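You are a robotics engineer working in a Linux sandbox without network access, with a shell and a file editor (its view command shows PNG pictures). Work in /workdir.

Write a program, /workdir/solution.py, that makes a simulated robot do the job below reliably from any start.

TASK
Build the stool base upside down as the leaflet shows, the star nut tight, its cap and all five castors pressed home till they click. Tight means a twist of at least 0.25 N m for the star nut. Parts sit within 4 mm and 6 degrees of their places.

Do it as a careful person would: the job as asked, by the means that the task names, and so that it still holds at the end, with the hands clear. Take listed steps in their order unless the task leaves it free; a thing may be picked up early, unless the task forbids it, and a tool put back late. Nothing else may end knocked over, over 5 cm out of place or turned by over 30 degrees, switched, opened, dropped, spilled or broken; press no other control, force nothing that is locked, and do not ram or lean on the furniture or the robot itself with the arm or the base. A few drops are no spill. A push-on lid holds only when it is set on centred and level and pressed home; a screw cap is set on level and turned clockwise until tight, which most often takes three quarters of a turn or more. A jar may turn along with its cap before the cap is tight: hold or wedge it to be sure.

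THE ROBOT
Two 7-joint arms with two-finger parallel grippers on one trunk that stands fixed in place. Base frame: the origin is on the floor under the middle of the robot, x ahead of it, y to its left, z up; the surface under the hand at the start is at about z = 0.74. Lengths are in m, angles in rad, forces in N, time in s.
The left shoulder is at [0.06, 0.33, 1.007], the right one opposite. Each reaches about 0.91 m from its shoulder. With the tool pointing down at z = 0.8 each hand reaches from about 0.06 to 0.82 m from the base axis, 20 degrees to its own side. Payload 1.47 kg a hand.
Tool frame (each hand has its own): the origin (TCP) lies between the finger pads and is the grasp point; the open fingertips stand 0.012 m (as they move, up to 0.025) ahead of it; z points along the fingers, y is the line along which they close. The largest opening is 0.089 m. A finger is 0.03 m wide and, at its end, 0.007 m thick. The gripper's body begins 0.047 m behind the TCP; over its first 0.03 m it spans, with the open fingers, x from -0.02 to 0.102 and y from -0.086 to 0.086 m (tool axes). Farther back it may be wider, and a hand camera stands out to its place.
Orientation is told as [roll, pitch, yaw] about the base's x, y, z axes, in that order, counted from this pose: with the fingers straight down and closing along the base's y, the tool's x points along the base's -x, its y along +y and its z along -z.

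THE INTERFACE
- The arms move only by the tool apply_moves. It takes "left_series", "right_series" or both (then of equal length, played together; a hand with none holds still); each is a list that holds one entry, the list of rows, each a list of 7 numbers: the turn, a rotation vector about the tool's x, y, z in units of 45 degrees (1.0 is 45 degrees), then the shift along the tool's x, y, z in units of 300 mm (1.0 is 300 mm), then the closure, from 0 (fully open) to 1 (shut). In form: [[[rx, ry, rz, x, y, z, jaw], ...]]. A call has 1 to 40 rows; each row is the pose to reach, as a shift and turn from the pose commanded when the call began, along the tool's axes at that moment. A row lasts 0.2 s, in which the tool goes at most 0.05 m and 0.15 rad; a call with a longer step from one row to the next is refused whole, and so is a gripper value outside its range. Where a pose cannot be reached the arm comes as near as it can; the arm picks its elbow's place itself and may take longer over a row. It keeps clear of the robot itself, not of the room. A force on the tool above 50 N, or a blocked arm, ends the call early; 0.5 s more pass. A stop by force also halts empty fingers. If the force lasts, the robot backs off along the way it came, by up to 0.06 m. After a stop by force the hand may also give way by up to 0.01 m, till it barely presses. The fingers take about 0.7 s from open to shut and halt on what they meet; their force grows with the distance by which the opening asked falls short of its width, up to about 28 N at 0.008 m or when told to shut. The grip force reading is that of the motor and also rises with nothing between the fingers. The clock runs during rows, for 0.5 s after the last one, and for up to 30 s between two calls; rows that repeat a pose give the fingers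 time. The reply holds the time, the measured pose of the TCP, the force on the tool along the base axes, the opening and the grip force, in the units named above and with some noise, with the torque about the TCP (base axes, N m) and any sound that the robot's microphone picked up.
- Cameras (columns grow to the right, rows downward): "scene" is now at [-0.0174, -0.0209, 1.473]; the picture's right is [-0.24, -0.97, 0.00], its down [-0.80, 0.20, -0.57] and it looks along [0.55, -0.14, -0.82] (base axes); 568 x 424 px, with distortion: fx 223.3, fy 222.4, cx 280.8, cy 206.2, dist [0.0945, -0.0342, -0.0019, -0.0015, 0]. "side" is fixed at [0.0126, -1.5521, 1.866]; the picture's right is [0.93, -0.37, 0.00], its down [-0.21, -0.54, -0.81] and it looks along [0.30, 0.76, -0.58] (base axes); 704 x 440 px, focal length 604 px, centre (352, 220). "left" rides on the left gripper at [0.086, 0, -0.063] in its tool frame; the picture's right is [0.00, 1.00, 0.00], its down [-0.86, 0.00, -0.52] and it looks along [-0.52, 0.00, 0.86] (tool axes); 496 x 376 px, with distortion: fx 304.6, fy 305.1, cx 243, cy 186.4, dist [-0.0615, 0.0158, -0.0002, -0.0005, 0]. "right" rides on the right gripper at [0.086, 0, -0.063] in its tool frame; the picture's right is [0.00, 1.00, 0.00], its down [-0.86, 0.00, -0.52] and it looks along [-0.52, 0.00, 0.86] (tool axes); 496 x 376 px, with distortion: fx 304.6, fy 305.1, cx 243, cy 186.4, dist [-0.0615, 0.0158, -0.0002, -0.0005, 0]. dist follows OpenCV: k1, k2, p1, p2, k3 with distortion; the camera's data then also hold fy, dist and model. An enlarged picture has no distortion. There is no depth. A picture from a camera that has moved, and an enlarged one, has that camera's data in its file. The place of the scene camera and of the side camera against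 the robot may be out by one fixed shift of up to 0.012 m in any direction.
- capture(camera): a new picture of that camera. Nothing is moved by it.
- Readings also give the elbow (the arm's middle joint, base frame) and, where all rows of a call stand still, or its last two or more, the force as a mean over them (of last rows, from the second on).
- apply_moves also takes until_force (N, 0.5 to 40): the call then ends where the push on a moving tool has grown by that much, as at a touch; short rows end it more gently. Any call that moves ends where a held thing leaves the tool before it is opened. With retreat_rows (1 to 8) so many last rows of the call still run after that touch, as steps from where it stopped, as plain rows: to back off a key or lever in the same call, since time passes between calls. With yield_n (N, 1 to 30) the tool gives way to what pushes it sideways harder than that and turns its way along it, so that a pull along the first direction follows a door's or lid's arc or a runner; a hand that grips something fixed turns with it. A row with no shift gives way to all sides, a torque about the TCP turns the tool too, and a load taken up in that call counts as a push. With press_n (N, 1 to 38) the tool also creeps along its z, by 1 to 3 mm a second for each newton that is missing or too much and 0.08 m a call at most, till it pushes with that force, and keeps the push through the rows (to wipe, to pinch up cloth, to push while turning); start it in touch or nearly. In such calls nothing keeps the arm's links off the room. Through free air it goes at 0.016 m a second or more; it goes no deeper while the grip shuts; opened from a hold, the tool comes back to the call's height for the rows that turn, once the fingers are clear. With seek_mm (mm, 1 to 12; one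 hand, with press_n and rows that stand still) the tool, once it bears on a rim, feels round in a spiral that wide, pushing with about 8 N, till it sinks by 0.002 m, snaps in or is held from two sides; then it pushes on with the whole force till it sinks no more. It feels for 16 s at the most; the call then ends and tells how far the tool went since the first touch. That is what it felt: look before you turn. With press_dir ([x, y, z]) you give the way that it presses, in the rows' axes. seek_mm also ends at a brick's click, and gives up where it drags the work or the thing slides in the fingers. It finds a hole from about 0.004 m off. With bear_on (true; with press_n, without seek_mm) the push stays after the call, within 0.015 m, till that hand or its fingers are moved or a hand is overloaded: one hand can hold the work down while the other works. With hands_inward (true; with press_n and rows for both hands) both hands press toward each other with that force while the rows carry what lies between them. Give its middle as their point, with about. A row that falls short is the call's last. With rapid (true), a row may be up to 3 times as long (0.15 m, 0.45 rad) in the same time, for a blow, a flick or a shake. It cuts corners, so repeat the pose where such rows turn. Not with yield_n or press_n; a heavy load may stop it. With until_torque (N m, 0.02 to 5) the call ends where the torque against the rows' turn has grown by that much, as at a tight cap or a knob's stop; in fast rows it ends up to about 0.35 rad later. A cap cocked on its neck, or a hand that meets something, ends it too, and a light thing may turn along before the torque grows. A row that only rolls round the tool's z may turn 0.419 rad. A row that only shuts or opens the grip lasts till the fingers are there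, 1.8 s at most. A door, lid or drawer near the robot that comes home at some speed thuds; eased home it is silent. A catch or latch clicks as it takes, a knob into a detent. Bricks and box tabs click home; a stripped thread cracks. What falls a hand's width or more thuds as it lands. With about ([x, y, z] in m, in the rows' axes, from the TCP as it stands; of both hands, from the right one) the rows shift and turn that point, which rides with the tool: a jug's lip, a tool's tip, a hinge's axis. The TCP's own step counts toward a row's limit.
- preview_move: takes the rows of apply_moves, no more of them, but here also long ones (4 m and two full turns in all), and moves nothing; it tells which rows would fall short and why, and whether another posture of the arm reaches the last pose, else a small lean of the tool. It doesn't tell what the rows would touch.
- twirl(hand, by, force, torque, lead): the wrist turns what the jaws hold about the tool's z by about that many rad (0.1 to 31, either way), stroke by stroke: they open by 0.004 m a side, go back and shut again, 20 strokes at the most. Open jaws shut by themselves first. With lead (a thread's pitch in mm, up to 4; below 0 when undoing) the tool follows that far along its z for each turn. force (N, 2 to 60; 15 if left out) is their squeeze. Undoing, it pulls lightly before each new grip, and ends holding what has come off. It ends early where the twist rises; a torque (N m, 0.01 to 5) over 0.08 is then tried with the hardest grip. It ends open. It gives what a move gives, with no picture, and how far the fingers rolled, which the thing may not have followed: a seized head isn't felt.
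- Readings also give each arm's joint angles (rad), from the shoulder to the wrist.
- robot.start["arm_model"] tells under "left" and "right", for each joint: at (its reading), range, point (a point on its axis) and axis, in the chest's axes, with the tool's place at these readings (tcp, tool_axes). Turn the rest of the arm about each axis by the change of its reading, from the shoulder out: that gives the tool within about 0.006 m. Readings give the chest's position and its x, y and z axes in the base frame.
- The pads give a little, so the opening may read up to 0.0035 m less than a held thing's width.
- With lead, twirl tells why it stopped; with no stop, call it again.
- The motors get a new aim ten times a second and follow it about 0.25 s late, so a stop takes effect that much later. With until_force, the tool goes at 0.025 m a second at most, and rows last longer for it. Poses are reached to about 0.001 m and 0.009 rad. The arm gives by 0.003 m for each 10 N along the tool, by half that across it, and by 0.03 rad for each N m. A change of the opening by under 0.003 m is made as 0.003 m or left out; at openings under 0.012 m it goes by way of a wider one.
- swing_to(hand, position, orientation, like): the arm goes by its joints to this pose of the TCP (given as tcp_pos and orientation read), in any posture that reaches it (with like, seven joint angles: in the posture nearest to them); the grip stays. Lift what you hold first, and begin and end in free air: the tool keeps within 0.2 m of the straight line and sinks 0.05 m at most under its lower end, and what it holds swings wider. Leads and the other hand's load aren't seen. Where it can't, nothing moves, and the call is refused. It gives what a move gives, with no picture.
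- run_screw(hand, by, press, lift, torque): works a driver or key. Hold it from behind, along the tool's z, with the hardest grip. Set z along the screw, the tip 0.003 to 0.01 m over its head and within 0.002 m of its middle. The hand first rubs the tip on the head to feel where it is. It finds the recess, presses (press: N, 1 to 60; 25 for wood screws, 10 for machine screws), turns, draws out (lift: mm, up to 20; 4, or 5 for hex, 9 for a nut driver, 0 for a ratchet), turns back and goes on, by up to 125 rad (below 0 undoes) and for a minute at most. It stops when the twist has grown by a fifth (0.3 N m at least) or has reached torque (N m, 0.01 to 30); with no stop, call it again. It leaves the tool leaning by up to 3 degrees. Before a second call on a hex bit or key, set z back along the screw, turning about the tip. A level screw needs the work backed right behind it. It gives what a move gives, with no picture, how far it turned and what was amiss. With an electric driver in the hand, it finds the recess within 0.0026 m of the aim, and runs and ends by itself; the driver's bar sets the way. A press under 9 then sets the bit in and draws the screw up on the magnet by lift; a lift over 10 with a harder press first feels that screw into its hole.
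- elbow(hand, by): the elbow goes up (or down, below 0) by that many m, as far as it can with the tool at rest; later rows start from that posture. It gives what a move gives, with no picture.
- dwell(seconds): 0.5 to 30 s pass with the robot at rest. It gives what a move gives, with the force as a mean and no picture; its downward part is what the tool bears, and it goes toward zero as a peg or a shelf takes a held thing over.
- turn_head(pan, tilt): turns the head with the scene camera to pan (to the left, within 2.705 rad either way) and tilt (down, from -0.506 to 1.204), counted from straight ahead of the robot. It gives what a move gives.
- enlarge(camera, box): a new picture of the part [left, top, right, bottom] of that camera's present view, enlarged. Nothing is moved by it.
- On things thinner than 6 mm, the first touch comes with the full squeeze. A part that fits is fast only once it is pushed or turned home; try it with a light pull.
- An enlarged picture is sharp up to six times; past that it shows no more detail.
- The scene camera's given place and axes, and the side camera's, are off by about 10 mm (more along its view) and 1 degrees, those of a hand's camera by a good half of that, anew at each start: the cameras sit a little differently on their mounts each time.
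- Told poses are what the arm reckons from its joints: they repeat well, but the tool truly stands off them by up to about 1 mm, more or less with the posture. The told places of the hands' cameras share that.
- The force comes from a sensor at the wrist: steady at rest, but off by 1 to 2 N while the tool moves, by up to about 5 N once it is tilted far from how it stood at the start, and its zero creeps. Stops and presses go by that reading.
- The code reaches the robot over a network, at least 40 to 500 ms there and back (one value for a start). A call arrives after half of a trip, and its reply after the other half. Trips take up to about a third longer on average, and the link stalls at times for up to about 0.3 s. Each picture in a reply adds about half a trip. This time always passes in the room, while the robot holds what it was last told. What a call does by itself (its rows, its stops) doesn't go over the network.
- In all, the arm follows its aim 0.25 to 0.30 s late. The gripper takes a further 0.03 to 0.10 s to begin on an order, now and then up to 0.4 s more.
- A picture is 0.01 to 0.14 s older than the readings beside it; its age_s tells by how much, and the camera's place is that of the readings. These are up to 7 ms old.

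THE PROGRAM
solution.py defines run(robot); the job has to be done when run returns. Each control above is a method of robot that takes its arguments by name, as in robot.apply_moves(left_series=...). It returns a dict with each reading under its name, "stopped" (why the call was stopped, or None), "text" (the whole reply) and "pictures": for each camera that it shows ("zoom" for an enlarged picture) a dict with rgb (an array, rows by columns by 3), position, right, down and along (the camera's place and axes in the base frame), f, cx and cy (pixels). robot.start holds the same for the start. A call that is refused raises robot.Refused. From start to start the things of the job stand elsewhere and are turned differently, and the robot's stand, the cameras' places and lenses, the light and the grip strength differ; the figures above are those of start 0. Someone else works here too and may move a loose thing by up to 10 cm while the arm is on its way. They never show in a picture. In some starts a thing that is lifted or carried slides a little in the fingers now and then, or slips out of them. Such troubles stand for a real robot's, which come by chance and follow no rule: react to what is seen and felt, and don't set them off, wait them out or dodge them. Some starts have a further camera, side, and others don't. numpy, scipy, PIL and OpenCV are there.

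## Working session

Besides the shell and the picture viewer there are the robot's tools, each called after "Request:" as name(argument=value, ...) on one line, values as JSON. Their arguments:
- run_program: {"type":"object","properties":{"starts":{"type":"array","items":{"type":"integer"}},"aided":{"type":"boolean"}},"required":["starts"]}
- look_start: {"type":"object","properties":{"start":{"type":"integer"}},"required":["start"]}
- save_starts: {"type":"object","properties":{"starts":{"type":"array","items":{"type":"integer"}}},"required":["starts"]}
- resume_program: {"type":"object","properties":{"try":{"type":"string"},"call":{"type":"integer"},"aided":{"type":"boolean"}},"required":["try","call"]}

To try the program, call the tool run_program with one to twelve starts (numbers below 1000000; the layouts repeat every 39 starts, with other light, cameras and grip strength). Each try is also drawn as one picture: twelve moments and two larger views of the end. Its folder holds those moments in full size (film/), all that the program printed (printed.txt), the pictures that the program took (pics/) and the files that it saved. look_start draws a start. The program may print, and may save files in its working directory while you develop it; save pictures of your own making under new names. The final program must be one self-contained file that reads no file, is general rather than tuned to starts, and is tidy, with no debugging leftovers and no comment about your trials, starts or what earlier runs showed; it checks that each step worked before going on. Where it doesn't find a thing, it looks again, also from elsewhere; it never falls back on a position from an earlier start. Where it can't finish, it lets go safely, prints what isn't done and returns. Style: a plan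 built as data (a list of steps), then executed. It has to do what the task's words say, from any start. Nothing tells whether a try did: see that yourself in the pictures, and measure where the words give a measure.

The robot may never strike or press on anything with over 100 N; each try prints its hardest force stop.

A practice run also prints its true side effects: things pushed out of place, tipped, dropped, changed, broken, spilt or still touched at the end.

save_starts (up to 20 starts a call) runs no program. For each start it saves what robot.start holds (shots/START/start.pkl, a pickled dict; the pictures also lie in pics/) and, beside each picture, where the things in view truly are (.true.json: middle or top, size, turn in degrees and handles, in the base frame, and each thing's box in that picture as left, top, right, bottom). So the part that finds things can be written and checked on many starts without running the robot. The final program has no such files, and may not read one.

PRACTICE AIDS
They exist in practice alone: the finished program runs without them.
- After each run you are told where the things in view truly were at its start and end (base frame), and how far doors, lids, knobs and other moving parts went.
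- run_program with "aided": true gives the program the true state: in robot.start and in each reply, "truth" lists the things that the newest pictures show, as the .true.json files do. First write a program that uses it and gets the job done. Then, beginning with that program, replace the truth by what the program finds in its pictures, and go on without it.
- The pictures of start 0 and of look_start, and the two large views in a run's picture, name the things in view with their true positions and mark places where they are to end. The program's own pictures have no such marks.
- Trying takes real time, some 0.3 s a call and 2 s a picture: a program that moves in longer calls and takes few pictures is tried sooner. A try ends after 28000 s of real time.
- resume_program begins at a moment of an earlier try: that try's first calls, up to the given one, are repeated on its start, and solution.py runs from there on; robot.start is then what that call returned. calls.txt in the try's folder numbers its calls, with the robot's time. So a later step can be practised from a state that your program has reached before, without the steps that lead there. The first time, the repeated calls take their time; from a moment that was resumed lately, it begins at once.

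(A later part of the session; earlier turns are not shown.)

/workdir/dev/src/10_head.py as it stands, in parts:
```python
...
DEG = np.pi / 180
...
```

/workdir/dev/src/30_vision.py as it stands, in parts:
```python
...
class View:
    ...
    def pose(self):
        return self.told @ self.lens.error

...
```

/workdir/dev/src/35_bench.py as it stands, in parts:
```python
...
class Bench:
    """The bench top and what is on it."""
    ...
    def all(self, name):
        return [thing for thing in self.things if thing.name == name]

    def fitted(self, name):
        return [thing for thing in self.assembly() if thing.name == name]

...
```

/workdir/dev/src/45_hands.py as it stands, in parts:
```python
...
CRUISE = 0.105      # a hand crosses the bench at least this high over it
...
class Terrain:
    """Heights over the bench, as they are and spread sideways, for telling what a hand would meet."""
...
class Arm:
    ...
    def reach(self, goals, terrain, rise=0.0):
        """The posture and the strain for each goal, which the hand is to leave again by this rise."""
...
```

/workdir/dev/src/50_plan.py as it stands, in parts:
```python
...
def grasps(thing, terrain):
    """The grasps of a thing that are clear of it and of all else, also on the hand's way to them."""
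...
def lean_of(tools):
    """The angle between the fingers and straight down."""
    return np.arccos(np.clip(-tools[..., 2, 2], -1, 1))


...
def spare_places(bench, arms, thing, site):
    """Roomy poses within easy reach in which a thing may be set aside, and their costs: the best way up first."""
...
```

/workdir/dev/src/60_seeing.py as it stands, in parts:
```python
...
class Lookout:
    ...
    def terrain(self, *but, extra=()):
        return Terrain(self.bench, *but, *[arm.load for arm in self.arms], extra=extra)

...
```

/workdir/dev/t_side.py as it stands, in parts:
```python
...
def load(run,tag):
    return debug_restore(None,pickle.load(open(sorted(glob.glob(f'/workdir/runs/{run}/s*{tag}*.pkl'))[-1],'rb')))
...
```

View /workdir/dev/m.png

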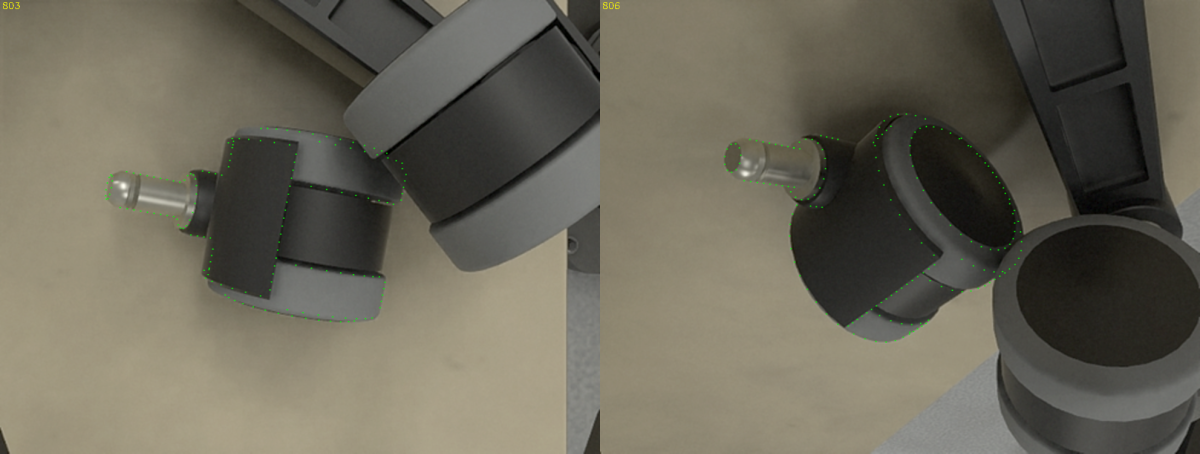

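```bash
cd /workdir/dev; cat > t_a.py <<'E'
from t_side import *
job=load('021_start170','end');b=job.bench
c=[t for t in b.all('castor') if t.free][0];print(c.pose,c.sure)
for t in b.fitted('castor'):print(t.middle)
T=job.terrain(c)
gs=grasps(c,T);print(len(gs),len(grasps(c,Terrain(Bench(b.level)))))
picks=c.pose@np.array([g.tool for g in gs])
for arm in job.arms:
    st=arm.reach(picks,T,CRUISE)[1]
    for g,s,p in zip(gs,st,picks): print(arm.name,round(g.cost,2),round(s,2),round(lean_of(p)/DEG),p[:3,1],g.width)
for goals,costs in spare_places(b,job.arms,c,job.site): print(len(goals))
E
python3 t_a.py; grep -n "^aside\|^plan\|^examine\|leaning" ../runs/021_start170/log.txt | tail -12 | cut -c1-120
```

```text
[[ 0.464 -0.193 -0.865  0.481]
 [-0.098 -0.981  0.166  0.141]
 [-0.881  0.008 -0.474  0.765]
 [ 0.     0.     0.     1.   ]] True
[0.443 0.12  0.803]
[ 0.442 -0.124  0.803]
[0.648 0.191 0.803]
[ 0.658 -0.196  0.803]
0 56
1107:examine castor [0.4801 0.1445 0.7633] 90 0.186
1108:   leaning [0.4809 0.1408 0.7649] 118 0.5688 0.04614
1142:examine castor [0.4865 0.1437 0.7632] 90 0.1785
1143:   leaning [0.4809 0.1408 0.765 ] 118 0.5539 0.0468
1174:examine castor [0.4861 0.1437 0.7633] 90 0.1812
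1175:   leaning [0.4807 0.1409 0.765 ] 118 0.5792 0.04664
1207:examine castor [0.4865 0.1383 0.763 ] 90 0.1892
1208:   leaning [0.4807 0.1408 0.765 ] 118 0.5793 0.04658
1241:examine castor [0.4871 0.1387 0.7634] 90 0.1735
1242:   leaning [0.4808 0.1407 0.7652] 118 0.5883 0.04639
1273:examine castor [0.4867 0.1384 0.7631] 90 0.1819
1274:   leaning [0.4808 0.1407 0.7651] 118 0.5715 0.04667Traceback (most recent call last):
  File "/workdir/dev/t_a.py", line 7, in <module>
    picks=c.pose@np.array([g.tool for g in gs])
          ~~~~~~^~~~~~~~~~~~~~~~~~~~~~~~~~~~~~~
ValueError: matmul: Input operand 1 has a mismatch in its core dimension 0, with gufunc signature (n?,k),(k,m?)->(n?,m?) (size 0 is different from 4)
```

```bash
cd /workdir/dev; ls; wc -l src/*.py; cat ed.py; cat build.py
```

```text
a1.png
a2.png
a3.png
a4.png
a5.png
base0.py
build.py
dv.py
e1.py
e2.py
e3.py
e4.py
e5.py
e6.py
ed.py
exp1.py
exp2.py
exp3.py
exp4.py
exp5.py
exp_lib.py
lg.py
m.png
m1.png
m2.png
meas.py
meas1.pkl
meas2.py
mont.py
rect.py
sh.py
src
src_old2
src_old3
src_old4
src_old5
t.log
t.py
t2.py
t_68.py
t_a.py
t_cap.py
t_exam.py
t_exam2.py
t_exam3.py
t_fit.py
t_mount.py
t_ref.py
t_side.py
t_side2.py
t_side3.py
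truth.py
x_castor.py
x_swing.py
   127 src/10_head.py
    83 src/15_debug.py
   191 src/20_shapes.py
   232 src/30_vision.py
   325 src/35_bench.py
    79 src/40_arms.py
   258 src/45_hands.py
   325 src/50_plan.py
   263 src/60_seeing.py
   148 src/70_handling.py
   269 src/80_steps.py
    80 src/90_run.py
  2380 total
import glob
def sub(old,new,count=1):
    hits=[f for f in sorted(glob.glob('/workdir/dev/src/*.py')) if old in open(f).read()]
    assert len(hits)==1,(len(hits),old[:80])
    s=open(hits[0]).read()
    assert count==0 or s.count(old)==count,(s.count(old),old[:80])
    open(hits[0],'w').write(s.replace(old,new))
def between(start,end,new):
    hits=[f for f in sorted(glob.glob('/workdir/dev/src/*.py')) if start in open(f).read()]
    assert len(hits)==1,(len(hits),start)
    s=open(hits[0]).read();a=s.index(start);b=s.index(end,a+1) if end else len(s)
    open(hits[0],'w').write(s[:a]+new+s[b:])
import glob,sys,zlib,base64
s=''.join(open(f).read() for f in sorted(glob.glob('/workdir/dev/src/*.py')))
for f in sys.argv[1:]:
    if f.endswith('.pkl'): s+='\nSTATE="'+base64.b64encode(zlib.compress(open(f,'rb').read())).decode()+'"\n'
    else: s+='\n\n'+open(f).read()
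open('/workdir/solution.py','w').write(s); compile(s,'s','exec')
```

```bash
cd /workdir/dev; cat src/10_head.py src/15_debug.py src/20_shapes.py src/30_vision.py
```

```text
"""Builds the stool base upside down: legs, clamp plate, washer, star nut, cap, castors.

The hand cameras survey the bench and are calibrated on the hub.  Every part is located by fitting the
edges of its model to pictures, on the bench and again in the fingers.  The job is a list of steps
(PLAN); each step is checked before the next one begins.  Lengths are in metres unless marked as mm.
"""
import itertools
from contextlib import suppress
from dataclasses import dataclass, field, replace
from functools import cached_property, lru_cache

import cv2
import numpy as np
from scipy.optimize import least_squares
from scipy.spatial import ConvexHull
from scipy.spatial.transform import Rotation

MM = 0.001
DEG = np.pi / 180
HANDS = ("left", "right")
X, Y, Z = np.eye(3)


class Trouble(Exception):
    """A step did not work as planned."""


class Refusal(Trouble):
    """The robot refused a call, and nothing moved."""


# ---------------------------------------------------------------------------------------------- poses

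def turn(axis, angle=1.0):
    """The pose that turns about an axis through the origin."""
    pose = np.eye(4)
    pose[:3, :3] = cv2.Rodrigues(np.asarray(axis, float) * angle)[0]
    return pose


def shift(x=0.0, y=0.0, z=0.0):
    pose = np.eye(4)
    pose[:3, 3] = x, y, z
    return pose


def frame(origin, x, y, z):
    pose = np.eye(4)
    pose[:3] = np.column_stack([x, y, z, origin])
    return pose


def inv(pose):
    return np.linalg.inv(pose)


def carry(pose, points):
    """The points as moved by a pose."""
    return np.asarray(points) @ pose[:3, :3].T + pose[:3, 3]


def length(vectors):
    return np.linalg.norm(vectors, axis=-1)


def unit(vectors):
    return vectors / (length(vectors)[..., None] + 1e-12)


def rotvec(pose):
    return Rotation.from_matrix(pose[..., :3, :3]).as_rotvec()


def heading(vector):
    return np.arctan2(vector[1], vector[0])


def wrap(angle, period=2 * np.pi):
    return (angle + period / 2) % period - period / 2


def tilt_of(pose):
    """The angle between a pose's z and straight up."""
    return np.arccos(np.clip(pose[2, 2], -1, 1))


def lifted(pose, height):
    return shift(z=height) @ pose


def way_out(tools):
    """The direction in which fingers leave what lies between them: as near to straight up as their pads allow."""
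    return unit(Z - tools[..., :3, 1] * tools[..., 2:3, 1])


def backed(tool, distance):
    return shift(*distance * way_out(tool)) @ tool


def apart(a, b):
    return length(a[:3, 3] - b[:3, 3])


def swing(source, target):
    """The shortest turn that takes one direction to another."""
    axis = np.cross(source, target)
    if length(axis) < 1e-9:
        axis = np.cross(source, [0.36, 0.48, 0.8])
    return turn(unit(axis), np.arccos(np.clip(np.dot(source, target), -1, 1)))


def turned_at(pose, rotation, point):
    """The pose after a turn about a point, both given in the base frame."""
    return shift(*point) @ rotation @ shift(*-np.asarray(point)) @ pose


def nudged(pose, step):
    """The pose after a small shift and turn along its own axes."""
    return pose @ shift(*step[:3]) @ turn(step[3:])


def difference(a, b):
    """The shift and turn, along the axes of pose a, that lead to pose b."""
    step = inv(a) @ b
    return np.concatenate([step[:3, 3], rotvec(step)])


import pickle, os, time
DBG = {"n": 0, "log": None, "t0": time.time(), "save": False}


def debug(*words):
    with np.printoptions(precision=4, suppress=True, linewidth=200):
        text = " ".join(f"{w:.4g}" if isinstance(w, (float, np.floating)) else str(w) for w in words)
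    if DBG["log"]:
        DBG["log"].write(text + "\n"); DBG["log"].flush()
    elif not DBG.get("quiet"):
        print(text)


def debug_call(arm, control, arguments, reply):
    DBG["n"] += 1
    h = arm.name
    extra = [l for l in reply["text"].split("\n") if not l.startswith(("t:", "stopped", "left_", "right_", "chest", "head", "left joints", "right joints"))]
    opts = {k: v for k, v in arguments.items() if not k.endswith("series") and k not in ("position", "orientation", "like", "hand")}
    debug(f"    #{DBG['n']} t={reply['t']} {h[0]} {control[:5]}", opts or "", reply[h + "_tcp_pos"], "F", reply[h + "_wrist_force"], "M", reply[h + "_wrist_torque"],
          "gap", reply[h + "_finger_gap"], reply[h + "_grip_force"], reply["stopped"] or "", extra or "")


def debug_look(arm, view, reply):
    DBG["n"] += 1
    view.number = DBG["n"]
    debug(f"    #{DBG['n']} look {arm.name[0]}", (difference(arm.pose, view.tool) * 1000).round(1))
    DBG["truth"] = reply.get("truth")
    if reply.get("heard"): debug("heard", reply["heard"])
    if DBG["save"]:
        p = dict(reply["pictures"]["zoom"]); p["rgb"] = cv2.imencode(".png", p["rgb"])[1]
        pickle.dump(dict(picture=p, hand=arm.name, gap=arm.gap, error=arm.lens.error, offset=np.mean(arm.lens.offsets, 0), hue=arm.lens.bench_hue, truth=reply.get("truth")), open(f"v{DBG['n']:04d}.pkl", "wb"))


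def debug_fit(tag, views, bodies, others=()):
    if DBG["save"]:
        names = {k.shape: n for n, k in KINDS.items()}
        for view in views:
            pickle.dump(dict(view=view.number, bodies=[(names[s], p) for s, p in bodies], others=[(names[s], p) for s, p in others]), open(f"f{view.number:04d}_{tag}.pkl", "wb"))


def debug_state(job, tag):
    if not DBG["save"] or not job.calibrated:
        return
    b = job.bench
    st = dict(n=DBG["n"], level=b.level, top=np.packbits(b.top), site=job.site, surveys=job.surveys,
              things=[dict(t.__dict__, kind=t.kind.name) for t in b.things],
              arms=[dict(error=a.lens.error, offset=np.mean(a.lens.offsets, 0), hue=a.lens.bench_hue, pose=a.pose, jaw=a.jaw, hold=a.hold, load=b.things.index(a.load) if a.load else None) for a in job.arms],
              start={k: v for k, v in job.arms[0].robot.start.items() if k in ("arm_model", "chest position", "chest axes")},
              readings={k: v for k, v in job.arms[0].readings.items() if k not in ("pictures", "truth", "arm_model")},
              optics={h: dict(job.arms[0].robot.start["pictures"][h], rgb=job.arms[0].robot.start["pictures"][h]["rgb"].shape) for h in HANDS})
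    pickle.dump(st, open(f"s{DBG['n']:04d}_{tag}.pkl", "wb"))
    debug("STATE", DBG["n"], tag, "real", round(time.time() - DBG["t0"]))


def debug_restore(robot, blob):
    import base64, zlib
    st = pickle.loads(zlib.decompress(base64.b64decode(blob))) if isinstance(blob, str) else blob
    class Again:
        Refused = getattr(robot, "Refused", Exception)
        start = {**st["readings"], **st["start"], "pictures": {h: dict(p, rgb=np.zeros(p["rgb"], np.uint8)) for h, p in st["optics"].items()}}
        def __getattr__(self, name):
            return getattr(robot, name)
    job = Job(Again())
    b = job.bench
    b.level, job.site = st["level"], st["site"]
    b.top = np.unpackbits(st["top"])[:b.top.size].reshape(b.top.shape) > 0
    b.things = [Thing(None, None) for t in st["things"]]
    for t, z in zip(b.things, st["things"]):
        t.__dict__.update(z, kind=KINDS[z["kind"]])
    job.calibrated, job.surveys = True, st.get("surveys", 1)
    for a, z in zip(job.arms, st["arms"]):
        a.lens.error, a.lens.bench_hue, a.pose, a.jaw, a.hold = z["error"], z["hue"], z["pose"], z["jaw"], z["hold"]
        a.lens.offsets = [z.get("offset", np.zeros(6))] * 20
        a.load = None if z["load"] is None else b.things[z["load"]]
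    DBG["n"] = st["n"]
    return job


def debug_start(robot):
    DBG.update(log=open("log.txt", "w"), save=True)
    return debug_restore(robot, STATE) if "STATE" in globals() else Job(robot)


# --------------------------------------------------------------------------------------------- shapes

class Shape:
    """A body given in mm: convex solids, sharp edges (polylines) and round barrels (start, end, radius)."""

    def __init__(self, solids, lines=(), barrels=(), spacing=2.0):
        self.solids = [np.asarray(solid, float) * MM for solid in solids]
        planes = [np.unique(ConvexHull(solid).equations.round(6), axis=0) for solid in self.solids]
        self.planes = np.vstack(planes)
        self.first_plane = np.cumsum([0] + [len(p) for p in planes[:-1]])
        self.corners = np.vstack(self.solids)
        self.middle = (self.corners.min(0) + self.corners.max(0)) / 2
        self.radius = length(self.corners - self.middle).max()
        edges = [self.sample(line, spacing) for line in lines] + [np.zeros((0, 6))]
        rounds = [np.insert(self.sample([a, b], spacing), 6, r * MM, 1) for a, b, r in barrels]
        self.edges, self.barrels = np.vstack(edges), np.vstack(rounds + [np.zeros((0, 7))])

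    @staticmethod
    def sample(line, spacing):
        """Points along a polyline, each with the line's direction."""
        line = np.asarray(line, float)
        rows = []
        for a, b in zip(line[:-1], line[1:]):
            count = max(1, int(length(b - a) / spacing - 0.5))
            rows += [np.concatenate([(a + (b - a) * k / (count + 1)) * MM, unit(b - a)]) for k in range(1, count + 1)]
        return np.array(rows)

    def outline(self, eye):
        """Edge points and directions, with the sides of the barrels as they are seen from the eye."""
        centres, axes, radii = self.barrels[:, :3], self.barrels[:, 3:6], self.barrels[:, 6:]
        toward = np.cross(axes, np.cross(eye - centres, axes))
        lean = np.minimum(radii / (length(toward)[:, None] + 1e-9), 1)
        near = centres + radii * lean * unit(toward)
        side = radii * np.sqrt(1 - lean ** 2) * unit(np.cross(axes, toward))
        return np.vstack([self.edges[:, :3], near + side, near - side]), np.vstack([self.edges[:, 3:], axes, axes])

    def entry(self, origins, directions, shrink=0.0):
        """How far each ray goes before it enters the body (infinite where it misses)."""
        depth = origins @ self.planes[:, :3].T + self.planes[:, 3] + shrink
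        rate = directions @ self.planes[:, :3].T + 1e-9
        meet = -depth / rate
        enter = np.maximum.reduceat(np.where(rate < 0, meet, -np.inf), self.first_plane, 1)
        leave = np.minimum.reduceat(np.where(rate > 0, meet, np.inf), self.first_plane, 1)
        return np.where((enter < leave) & (leave > 0), enter, np.inf).min(1)

    def skin(self, spacing):
        """Points spread over the surface."""
        points = []
        for solid in self.solids:
            for a, b, c in solid[ConvexHull(solid).simplices]:
                n = int(max(length(b - a), length(c - a), length(c - b)) / spacing) + 1
                points += [a + (b - a) * i / n + (c - a) * j / n for i in range(n + 1) for j in range(n + 1 - i)]
        points = np.array(points)
        points = points[np.argsort(-length(points - self.middle))]
        return points[np.unique(np.round(points / spacing), axis=0, return_index=True)[1]]


def grounded(shape, pose, level):
    """The pose, raised or lowered till the shape stands on a level."""
    return lifted(pose, level - carry(pose, shape.corners)[:, 2].min())


def box(xs, ys, zs):
    return list(itertools.product(xs, ys, zs))


def at_height(points, z):
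    return [(x, y, z) for x, y in points]


def prism(points, low, high):
    return at_height(points, low) + at_height(points, high)


def circle(radius, z, x=0.0, start=0, stop=360):
    angles = np.linspace(start, stop, max(5, int(radius ** 0.6 * (stop - start) / 60))) * DEG
    radius /= np.cos((angles[1] - angles[0]) / 2)
    return [(x + radius * np.cos(a), radius * np.sin(a), z) for a in angles]


def drum(radius, low, high, x=0.0):
    angles = np.arange(0, 360, 18) * DEG
    return prism([(x + radius * np.cos(a), radius * np.sin(a)) for a in angles], low, high)


def mirrored(points):
    """Half an outline (y > 0), continued by its mirror image."""
    return list(points) + [(p[0], -p[1], *p[2:]) for p in points[::-1]]


def both_sides(lines):
    return list(lines) + [np.multiply(line, [1, -1, 1]) for line in lines]


def fivefold(lines):
    return [carry(turn(Z, 72 * DEG * k), line) for k in range(5) for line in lines]


def hub_shape():
    """Stands on its origin; a slot opens along x."""
    tip = (61 * np.cos(36 * DEG), 61 * np.sin(36 * DEG))
    root = (30.6, 30.6 * np.tan(36 * DEG))
    slot = [(56, 7.5), (41.5, 7.5), (41.5, 14.45), (30.6, 14.45)]
    rim = [(56, 7.5), (56, 20), tip]
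    solids = fivefold(both_sides([prism([(30.6, 14.45), (56, 14.45), (56, 20), tip, root], 0, 38),
                                  box((41.5, 56), (7.5, 14.45), (0, 38))]) + [box((30, 56), (-15, 15), (0, 6))])
    solids += [np.vstack(fivefold([prism([root], 0, 38)])), drum(4.8, 38, 76)]
    lines = fivefold([at_height(mirrored(slot), 38)] + both_sides([at_height(rim, 38), prism(rim[:1], 6, 38)]))
    return Shape(solids, lines + [circle(4.7, 76)], [((0, 0, 54), (0, 0, 75), 4.9)], spacing=2.5)


def leg_shape():
    """Lies on its origin, the tenon toward -x and the socket toward +x."""
    tenon = [(-63.4, 7.05), (-79, 7.05), (-79, 14), (-89, 14)]
    flank = [(-63.4, 16, 37), (64, 12, 24.7)]
    belly = [(-63.4, 16, 4), (-63.4, 13, 0), (64, 12, 4), (64, 9, 0)]
    solids = [box((-89, -79), (-14, 14), (7, 38)), box((-79, -63), (-7, 7), (7, 38)),
              mirrored(flank + belly), drum(13.9, 0, 30, 75)]
    lines = [at_height(mirrored(tenon), 38), at_height(mirrored(tenon), 7.4), circle(9, 30, 75), circle(6.35, 30, 75),
             circle(13.9, 30, 75, -125, 125)]
    lines += [[(x, y, 30.88 - 0.0965 * x) for x, y in mirrored([(a, 8.2), (b, 8.2)]) + [(a, 8.2)]]
              for a, b in ((-56.5, -21.7), (-17.3, 18), (22.3, 57.5))]
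    lines += both_sides([[(-63.4, 7, 37)] + flank, prism(tenon[2:3], 7.4, 38), prism(tenon[3:], 7.4, 38),
                         [flank[0], belly[0], belly[2]]])
    return Shape(solids, lines, [((75, 0, 6), (75, 0, 30), 13.9)], spacing=2.5)


def plate_shape():
    lines = [circle(54, 2.8), circle(19.8, 12.8), circle(5.5, 12.8), circle(19.8, 3)]
    return Shape([drum(54, 0, 3), drum(20, 3, 13)], lines, [((0, 0, 3), (0, 0, 13), 19.9)])


def washer_shape():
    return Shape([drum(15, 0, 2)], [circle(15, 1.8), circle(15, 0.2), circle(5.55, 2), circle(5.55, 0)])


def nut_shape():
    """Stands on its collar; a lobe points along x."""
    angles = np.arange(0, 361, 6)
    radii = np.interp(np.abs(wrap(angles, 72)), np.arange(0, 37, 6), [22.15, 22.05, 21.55, 20.35, 19.05, 17.85, 17.4])
    rim = np.column_stack([radii * np.cos(angles * DEG), radii * np.sin(angles * DEG)])
    lobe = prism([*rim[:6], *rim[-6:], (0, 0)], 5.3, 13.3)
    lines = [at_height(rim, 13.3), at_height(rim, 5.3), circle(8, 14), circle(5.3, 14), circle(5.3, 0)]
    return Shape(fivefold([lobe]) + [drum(17, 5.3, 13.3), drum(11, 0, 6), drum(8, 13, 14)], lines)


def cap_shape():
    """Stands on its open end; the other end has a rounded rim."""
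    rim = circle(5.7, 8.7)
    barrels = [((0, 0, 0), (0, 0, 8.7), 9)] + [(a, b, 3.3) for a, b in zip(rim[:-1], rim[1:])]
    return Shape([drum(9, 0, 8.7) + drum(8, 0, 11) + drum(5.7, 0, 12)], [circle(8.9, 0.1), circle(5, 0)], barrels, 1.2)


def castor_shape():
    """The origin is the middle of the wheels, which turn about y; the stem points down."""
    def on_axle(points):
        return carry(turn(X, 90 * DEG), points)

    solids = [on_axle(drum(25, -20, 20) + drum(20, -23.6, 23.6)), drum(9.3, -30, -5, 17), drum(5, -53, -30, 17)]
    lines = both_sides([on_axle(circle(19.6, 23.5)), on_axle(circle(24.8, 21.3, 0, 30, 215)),
                        on_axle(circle(24.6, 10, 0, 30, 215))])
    hood = both_sides([on_axle(circle(27.25, 19, 0, 221, 372))])
    lines += hood + [[hood[0][k], hood[1][k]] for k in (0, -1)] + [circle(8, -31, 17), circle(3.4, -53, 17)]
    barrels = [((17, 0, -32), (17, 0, -51), 5), ((17, 0, -20), (17, 0, -30), 9.4)]
    barrels += [(*ends, 25) for ends in both_sides([[(0, 10, 0), (0, 21, 0)]])]
    return Shape(solids, lines, barrels)


def finger_reach(gap):
    """How far the fingertips stand ahead of the grasp point at an opening."""
    return np.sqrt(0.055 ** 2 - (gap / 2 - 0.009) ** 2) - 0.030


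def finger_solids(gap):
    """The two fingers in the tool's frame, in mm."""
    y, z = gap / 2 / MM, finger_reach(gap) / MM
    return both_sides([box((-15, 15), (y, y + 6.5), (z - 41, z)), box((-9, 9), (y + 6, y + 14), (z - 41, z - 7)),
                       box((-14, 14), (y, y + 15), (z - 53, z - 39)) + box((-14, 14), (14, y + 33), (z - 70, z - 64))
                       + box((-8, 8), (14, y + 42), (z - 85, z - 72))])


HAND_SOLIDS = [box((-25, 25), (-49, 49), (-47,)) + box((-38, 38), (-48, 48), (-190,)),
               box((-53, -25), (-18, 18), (-122, -78)), box((72, 106), (-14, 14), (-99, -62)),
               box((75,), (-6, 6), (-95, -82)) + box((35,), (-6, 6), (-125, -110))]
HUB, LEG, PLATE, WASHER = hub_shape(), leg_shape(), plate_shape(), washer_shape()
NUT, CAP, CASTOR = nut_shape(), cap_shape(), castor_shape()
BLOCK = Shape([box((-105, 105), (-80, 80), (0, 28))])
PEG_BOARD = Shape([box((-95, 95), (-28, 28), (0, 8))])
LEAFLET = Shape([box((-5, 193), (-210, 210), (0,)) + box((160, 193), (-210, 210), (268,))])


# --------------------------------------------------------------------------------------------- vision

CAMERA_MOUNT = frame([0.086, 0, -0.063], Y, [-0.8557, 0, -0.5175], [-0.5175, 0, 0.8557])
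RESTING = np.array([30 * MM, 30 * MM, 0.4 * MM, 0.05 * DEG, 0.05 * DEG, 20 * DEG])
LEVEL = np.array([30 * MM, 30 * MM, 20 * MM, 0.6 * DEG, 0.6 * DEG, 20 * DEG])
LOOSE = np.array([30 * MM, 30 * MM, 10 * MM, 20 * DEG, 20 * DEG, 20 * DEG])
SIZE_DOUBT = 0.2 * MM       # how far a model's outline may be off, so that its size tells little of its distance
AIM_DOUBT = 0.6 * MM        # how far the pictures from different postures may be off against each other


@dataclass
class Lens:
    """What is learnt about one camera."""
    offsets: list = field(default_factory=list)                     # from CAMERA_MOUNT to where it is told to sit
    error: np.ndarray = field(default_factory=lambda: np.eye(4))    # from there to where it truly sits
    bench_hue: np.ndarray = None

    @property
    def mount(self):
        return nudged(CAMERA_MOUNT, np.mean(self.offsets, 0))


def camera_pose(picture):
    pose = frame(picture["position"], picture["right"], picture["down"], picture["along"])
    pose[:3, :3] = Rotation.from_matrix(pose[:3, :3]).as_matrix()
    return pose


class View:
    """One undistorted picture of a hand's camera."""

    def __init__(self, picture, lens, gap):
        self.rgb, self.lens = picture["rgb"], lens
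        self.focal, self.centre = picture["f"], np.array([picture["cx"], picture["cy"]])
        self.size = np.array(self.rgb.shape[1::-1])
        self.told = camera_pose(picture)
        self.tool = self.told @ inv(lens.mount)
        self.fingers = (Shape(finger_solids(gap)), self.tool)
        self.slopes = self.gradients(0.9)

    @property
    def pose(self):
        return self.told @ self.lens.error

    def gradients(self, blur):
        smooth = cv2.GaussianBlur(self.rgb.astype(np.float32), (0, 0), blur)
        return [cv2.Sobel(smooth, -1, dx, 1 - dx, scale=1 / 8) for dx in (1, 0)]

    def project(self, points):
        local = carry(inv(self.pose), points)
        return self.centre + self.focal * local[..., :2] / np.maximum(local[..., 2:], 1e-3)

    def shows(self, pixels, border=0):
        return ((pixels >= border) & (pixels <= self.size - 1 - border)).all(-1)

    def on_plane(self, pixels, height):
        """Where the rays through pixels meet a level plane."""
        rays = np.insert((pixels - self.centre) / self.focal, 2, 1, -1) @ self.pose[:3, :3].T
        return self.pose[:3, 3] + rays * (height - self.pose[2, 3]) / np.minimum(rays[..., 2:], -1e-3)

    def pixel_size(self, point):
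        return length(point - self.pose[:3, 3]) / self.focal

    def covered(self, bodies, grow=0):
        """The pixels that these bodies cover."""
        mask = np.zeros(self.rgb.shape[:2], np.uint8)
        for shape, pose in bodies:
            for solid in shape.solids:
                if (carry(inv(self.pose) @ pose, solid)[:, 2] > 0).any():
                    pixels = np.clip(self.project(carry(pose, solid)), -20000, 20000)
                    cv2.fillConvexPoly(mask, cv2.convexHull(pixels.round().astype(np.int32)), 1)
        return grown(mask, grow) > 0

    def hue(self):
        """Red and blue against green, as logarithms, and the brightness."""
        smooth = cv2.GaussianBlur(self.rgb.astype(np.float32), (0, 0), 1.1) + 4
        return np.log(smooth[..., ::2] / smooth[..., 1:2]), smooth.mean(2)

    @cached_property
    def colours(self):
        """Masks of what the pixels look like, judged against the bench top."""
        hue, light = self.hue()
        red, blue = (hue - self.lens.bench_hue).transpose(2, 0, 1)
        like_bench = (np.abs(red) < 0.07) & (np.abs(blue + 0.02) < 0.095)
        light = light / np.percentile(light[like_bench] if like_bench.mean() > 0.02 else light, 65)
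        dark = (light < 0.38) | ((light < 0.6) & (blue > 0.09))
        dark &= (red < 0.3) & (blue > -0.4)
        return {"bench": like_bench & ~dark, "dark": dark, "grey": (blue > 0.075) & (red < 0.1) | dark,
                "red": (red > 0.5) & (blue > -0.25), "yellow": (blue < -0.45 - 0.8 * np.maximum(red - 0.1, 0)) & (red < 0.4),
                "wood": (red > 0.1) & (red < 0.45) & (blue < -0.05) & (blue > -0.55) & ~dark}


def grown(image, cells):
    disc = cv2.getStructuringElement(cv2.MORPH_ELLIPSE, (2 * int(cells) + 1,) * 2)
    return cv2.dilate(image, disc)


def sampled(image, pixels):
    """An image at an array of pixel positions (rows by columns by 2)."""
    return cv2.remap(image, pixels.astype(np.float32), None, cv2.INTER_LINEAR)


def visible_edges(view, bodies, others=()):
    """The edge points of the bodies that the view shows: base-frame points, pixels and normals in the picture."""
    eye = view.pose[:3, 3]
    parts = [(pose, *shape.outline(carry(inv(pose), eye))) for shape, pose in bodies]
    points = np.vstack([carry(pose, p) for pose, p, _ in parts])
    directions = np.vstack([d @ pose[:3, :3].T for pose, _, d in parts])
    pixels = view.project(points)
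    along = view.project(points + 1e-4 * directions) - pixels
    keep = view.shows(pixels, 3) & (length(along) > 0.25e-4 / view.pixel_size(points))
    blockers = [(body, 0.45 * MM) for body in bodies] + [(body, -1 * MM) for body in [view.fingers, *others]]
    for (shape, pose), shrink in blockers:
        rays = unit(eye - points)
        near = keep & (length(np.cross(carry(pose, shape.middle) - points, rays)) < shape.radius + 2 * MM)
        free = shape.entry(carry(inv(pose), points[near]), rays[near] @ pose[:3, :3], shrink)
        keep[near] = free > length(eye - points[near])
    return points[keep], pixels[keep], unit(along[keep])[:, ::-1] * [1, -1]


def nearest_edges(view, pixels, normals, reach):
    """For each pixel, the offset along its normal to the likeliest edge in the picture, and that edge's weight."""
    steps = np.arange(-np.ceil(reach) - 1, np.ceil(reach) + 2)
    tangents = normals[:, ::-1] * [1, -1]
    line = pixels[:, None] + normals[:, None] * steps[:, None]
    gx, gy = (sum(sampled(g, line + k * tangents[:, None]) for k in (-2, 0, 2)) / 3 for g in view.slopes)
    across, along = (length(gx * v[:, :1, None] + gy * v[:, 1:, None]) for v in (normals, tangents))
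    before, middle, after = across[:, :-2], across[:, 1:-1], across[:, 2:]
    clean = np.maximum(middle - 1.5 * along[:, 1:-1] - 0.4, 0)
    weight = clean / (clean + 2) * ((middle >= before) & (middle > after))
    best = np.arange(len(pixels)), (weight * np.exp(-0.5 * (steps[1:-1] / reach) ** 2)).argmax(1)
    fraction = 0.5 * (before - after)[best] / np.minimum((before - 2 * middle + after)[best], -1e-6)
    return steps[1:-1][best[1]] + np.clip(fraction, -0.5, 0.5), weight[best]


def fit(members, pose, views, freedom, others=(), reaches=(4, 3, 2, 1.5, 1, 0.7), axes=np.eye(3)):
    """Moves a pose till the edges of its members (shape, place in that pose) lie on those of the pictures.

    freedom tells how far the pose may be off, as shifts and turns along the given axes; reaches, in mm, tell
    how far edges are sought in each round.  Returns the pose and the share of the edges that then agree.
    """
    bulk = max(members, key=lambda member: member[0].radius)
    spread = np.concatenate([freedom, [SIZE_DOUBT / bulk[0].radius], np.full(2 * len(views), AIM_DOUBT)])
    moved, agreement = np.zeros(len(spread)), 0.0
    for reach in reaches:
        parts = []
        for k, view in enumerate(views):
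            points, pixels, normals = visible_edges(view, [(s, pose @ place) for s, place in members], others)
            if len(points) < 8:
                continue
            size, aim = view.pixel_size(pose[:3, 3]), slice(7 + 2 * k, 9 + 2 * k)
            offsets, strength = nearest_edges(view, pixels + moved[aim] / size, normals, max(1.5, reach * MM / size))
            local = carry(inv(view.pose), points)
            slope = np.column_stack([normals, -(normals * local[:, :2]).sum(1) / local[:, 2]])
            slope = slope * size * view.focal / local[:, 2:] @ view.pose[:3, :3].T
            slopes = np.zeros((len(points), len(spread)))
            slopes[:, :6] = np.hstack([slope @ axes, np.cross(points - pose[:3, 3], slope) @ axes])
            slopes[:, 6] = (slope * (points - carry(pose @ bulk[1], bulk[0].middle))).sum(1)
            slopes[:, aim] = normals * (len(views) > 1)
            parts.append((slopes, offsets * size, strength, *np.outer([size, min(1, 60 / len(points))], np.ones(len(points)))))
        if not parts:
            return pose, 0.0
        slopes, misses, strength, sizes, shares = (np.concatenate(part) for part in zip(*parts))
        noise, scales = 0.15 * MM + 0.4 * sizes, np.maximum(0.3 * reach * MM, 0.5 * sizes)
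        step = np.zeros(len(spread))
        for widen in (4, 2, 1, 1, 1):
            trust = strength * shares / noise ** 2 / (1 + ((misses - slopes @ step) / (widen * scales)) ** 2)
            step = np.linalg.solve(slopes.T * trust @ slopes + np.diag(spread ** -2.0),
                                   slopes.T @ (trust * misses) - moved / spread ** 2)
        moved += step
        moved[6:] = 0, *np.clip(moved[7:], -2.5 * AIM_DOUBT, 2.5 * AIM_DOUBT)
        pose = shift(*axes @ step[:3]) @ turned_at(pose, turn(axes @ step[3:6]), pose[:3, 3])
        agreement = np.mean(np.sqrt(strength) * np.exp(-0.5 * ((misses - slopes @ step) / (1.4 * noise)) ** 2))
    return pose, agreement


def alone(shape):
    return [(shape, np.eye(4))]


def slide(members, guesses, view, radius, others=()):
    """Slides each guessed pose about in a level plane, up to a radius; returns them, the best match first."""
    middle = np.mean([guess[:3, 3] for guess in guesses], 0)
    zoom = min(1.0, view.pixel_size(middle) / (0.9 * MM))
    gx, gy = (cv2.resize(g, None, fx=zoom, fy=zoom) / zoom ** 0.5 for g in view.gradients(0.8 / zoom))
    span = int(radius * zoom / view.pixel_size(middle)) + 1
    maps = []
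    for angle in np.arange(12) * 15 * DEG:
        across, along = (length(gx * np.cos(a) + gy * np.sin(a)) for a in (angle, angle + np.pi / 2))
        clean = np.maximum(across - 1.5 * along - 0.5, 0).astype(np.float32)
        maps.append(np.pad(cv2.GaussianBlur(clean / (clean + 4), (0, 0), 0.7), span + 1))
    windows = np.lib.stride_tricks.sliding_window_view(np.array(maps), (2 * span + 1,) * 2, (1, 2))
    found = []
    for guess in guesses:
        _, pixels, normals = visible_edges(view, [(shape, guess @ place) for shape, place in members], others)
        if len(pixels) < 8:
            continue
        every = slice(None, None, len(pixels) // 150 + 1)
        columns, rows = ((pixels[every] + 0.5) * zoom + 0.5).round().astype(int).T
        bins = np.round(heading(normals[every].T) / (15 * DEG)).astype(int) % 12
        scores = windows[bins, rows, columns].mean(0)
        offset = (np.array(np.unravel_index(scores.argmax(), scores.shape))[::-1] - span) / zoom
        centre = carry(guess, members[0][0].middle)
        found.append(((scores.max() - 0.1) * len(pixels) ** 0.4, shift(*view.on_plane(view.project(centre) + offset, centre[2]) - centre) @ guess))
    return [pose for _, pose in sorted(found, key=lambda item: -item[0])]


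def best_of(fits, members, views, others=()):
    """Of several fits (pose, agreement), the one that explains the most edges."""
    def merit(pose, agreement):
        bodies = [(shape, pose @ place) for shape, place in members]
        return (agreement - 0.3) * sum(len(visible_edges(view, bodies, others)[0]) for view in views) ** 0.6

    return max(fits, key=lambda item: merit(*item))


def buried(shape, pose, others):
    """Whether a good part of a body would lie inside others."""
    points = carry(pose, np.vstack([shape.edges[:, :3], shape.barrels[:, :3]]))
    inside = [other.entry(carry(inv(place), points), Z[None], 2.5 * MM) < 0 for other, place in others
              if apart(place, pose) < shape.radius + 2 * other.radius]
    return bool(inside) and np.any(inside, 0).mean() > 0.04


def locate(members, guesses, views, radius, freedom, others=(), keep=4):
    """The best fit, and its agreement, from guesses that are slid about in the first view."""
    ranked = slide(members, guesses, views[0], radius, others)
    starts = list(itertools.islice((pose for pose in ranked if not buried(members[0][0], pose, others)), keep))
    fits = [fit(members, pose, views, freedom, others) for pose in starts or ranked[:keep]]
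    return best_of(fits, members, views, others) if fits else (guesses[0], 0.0)
```

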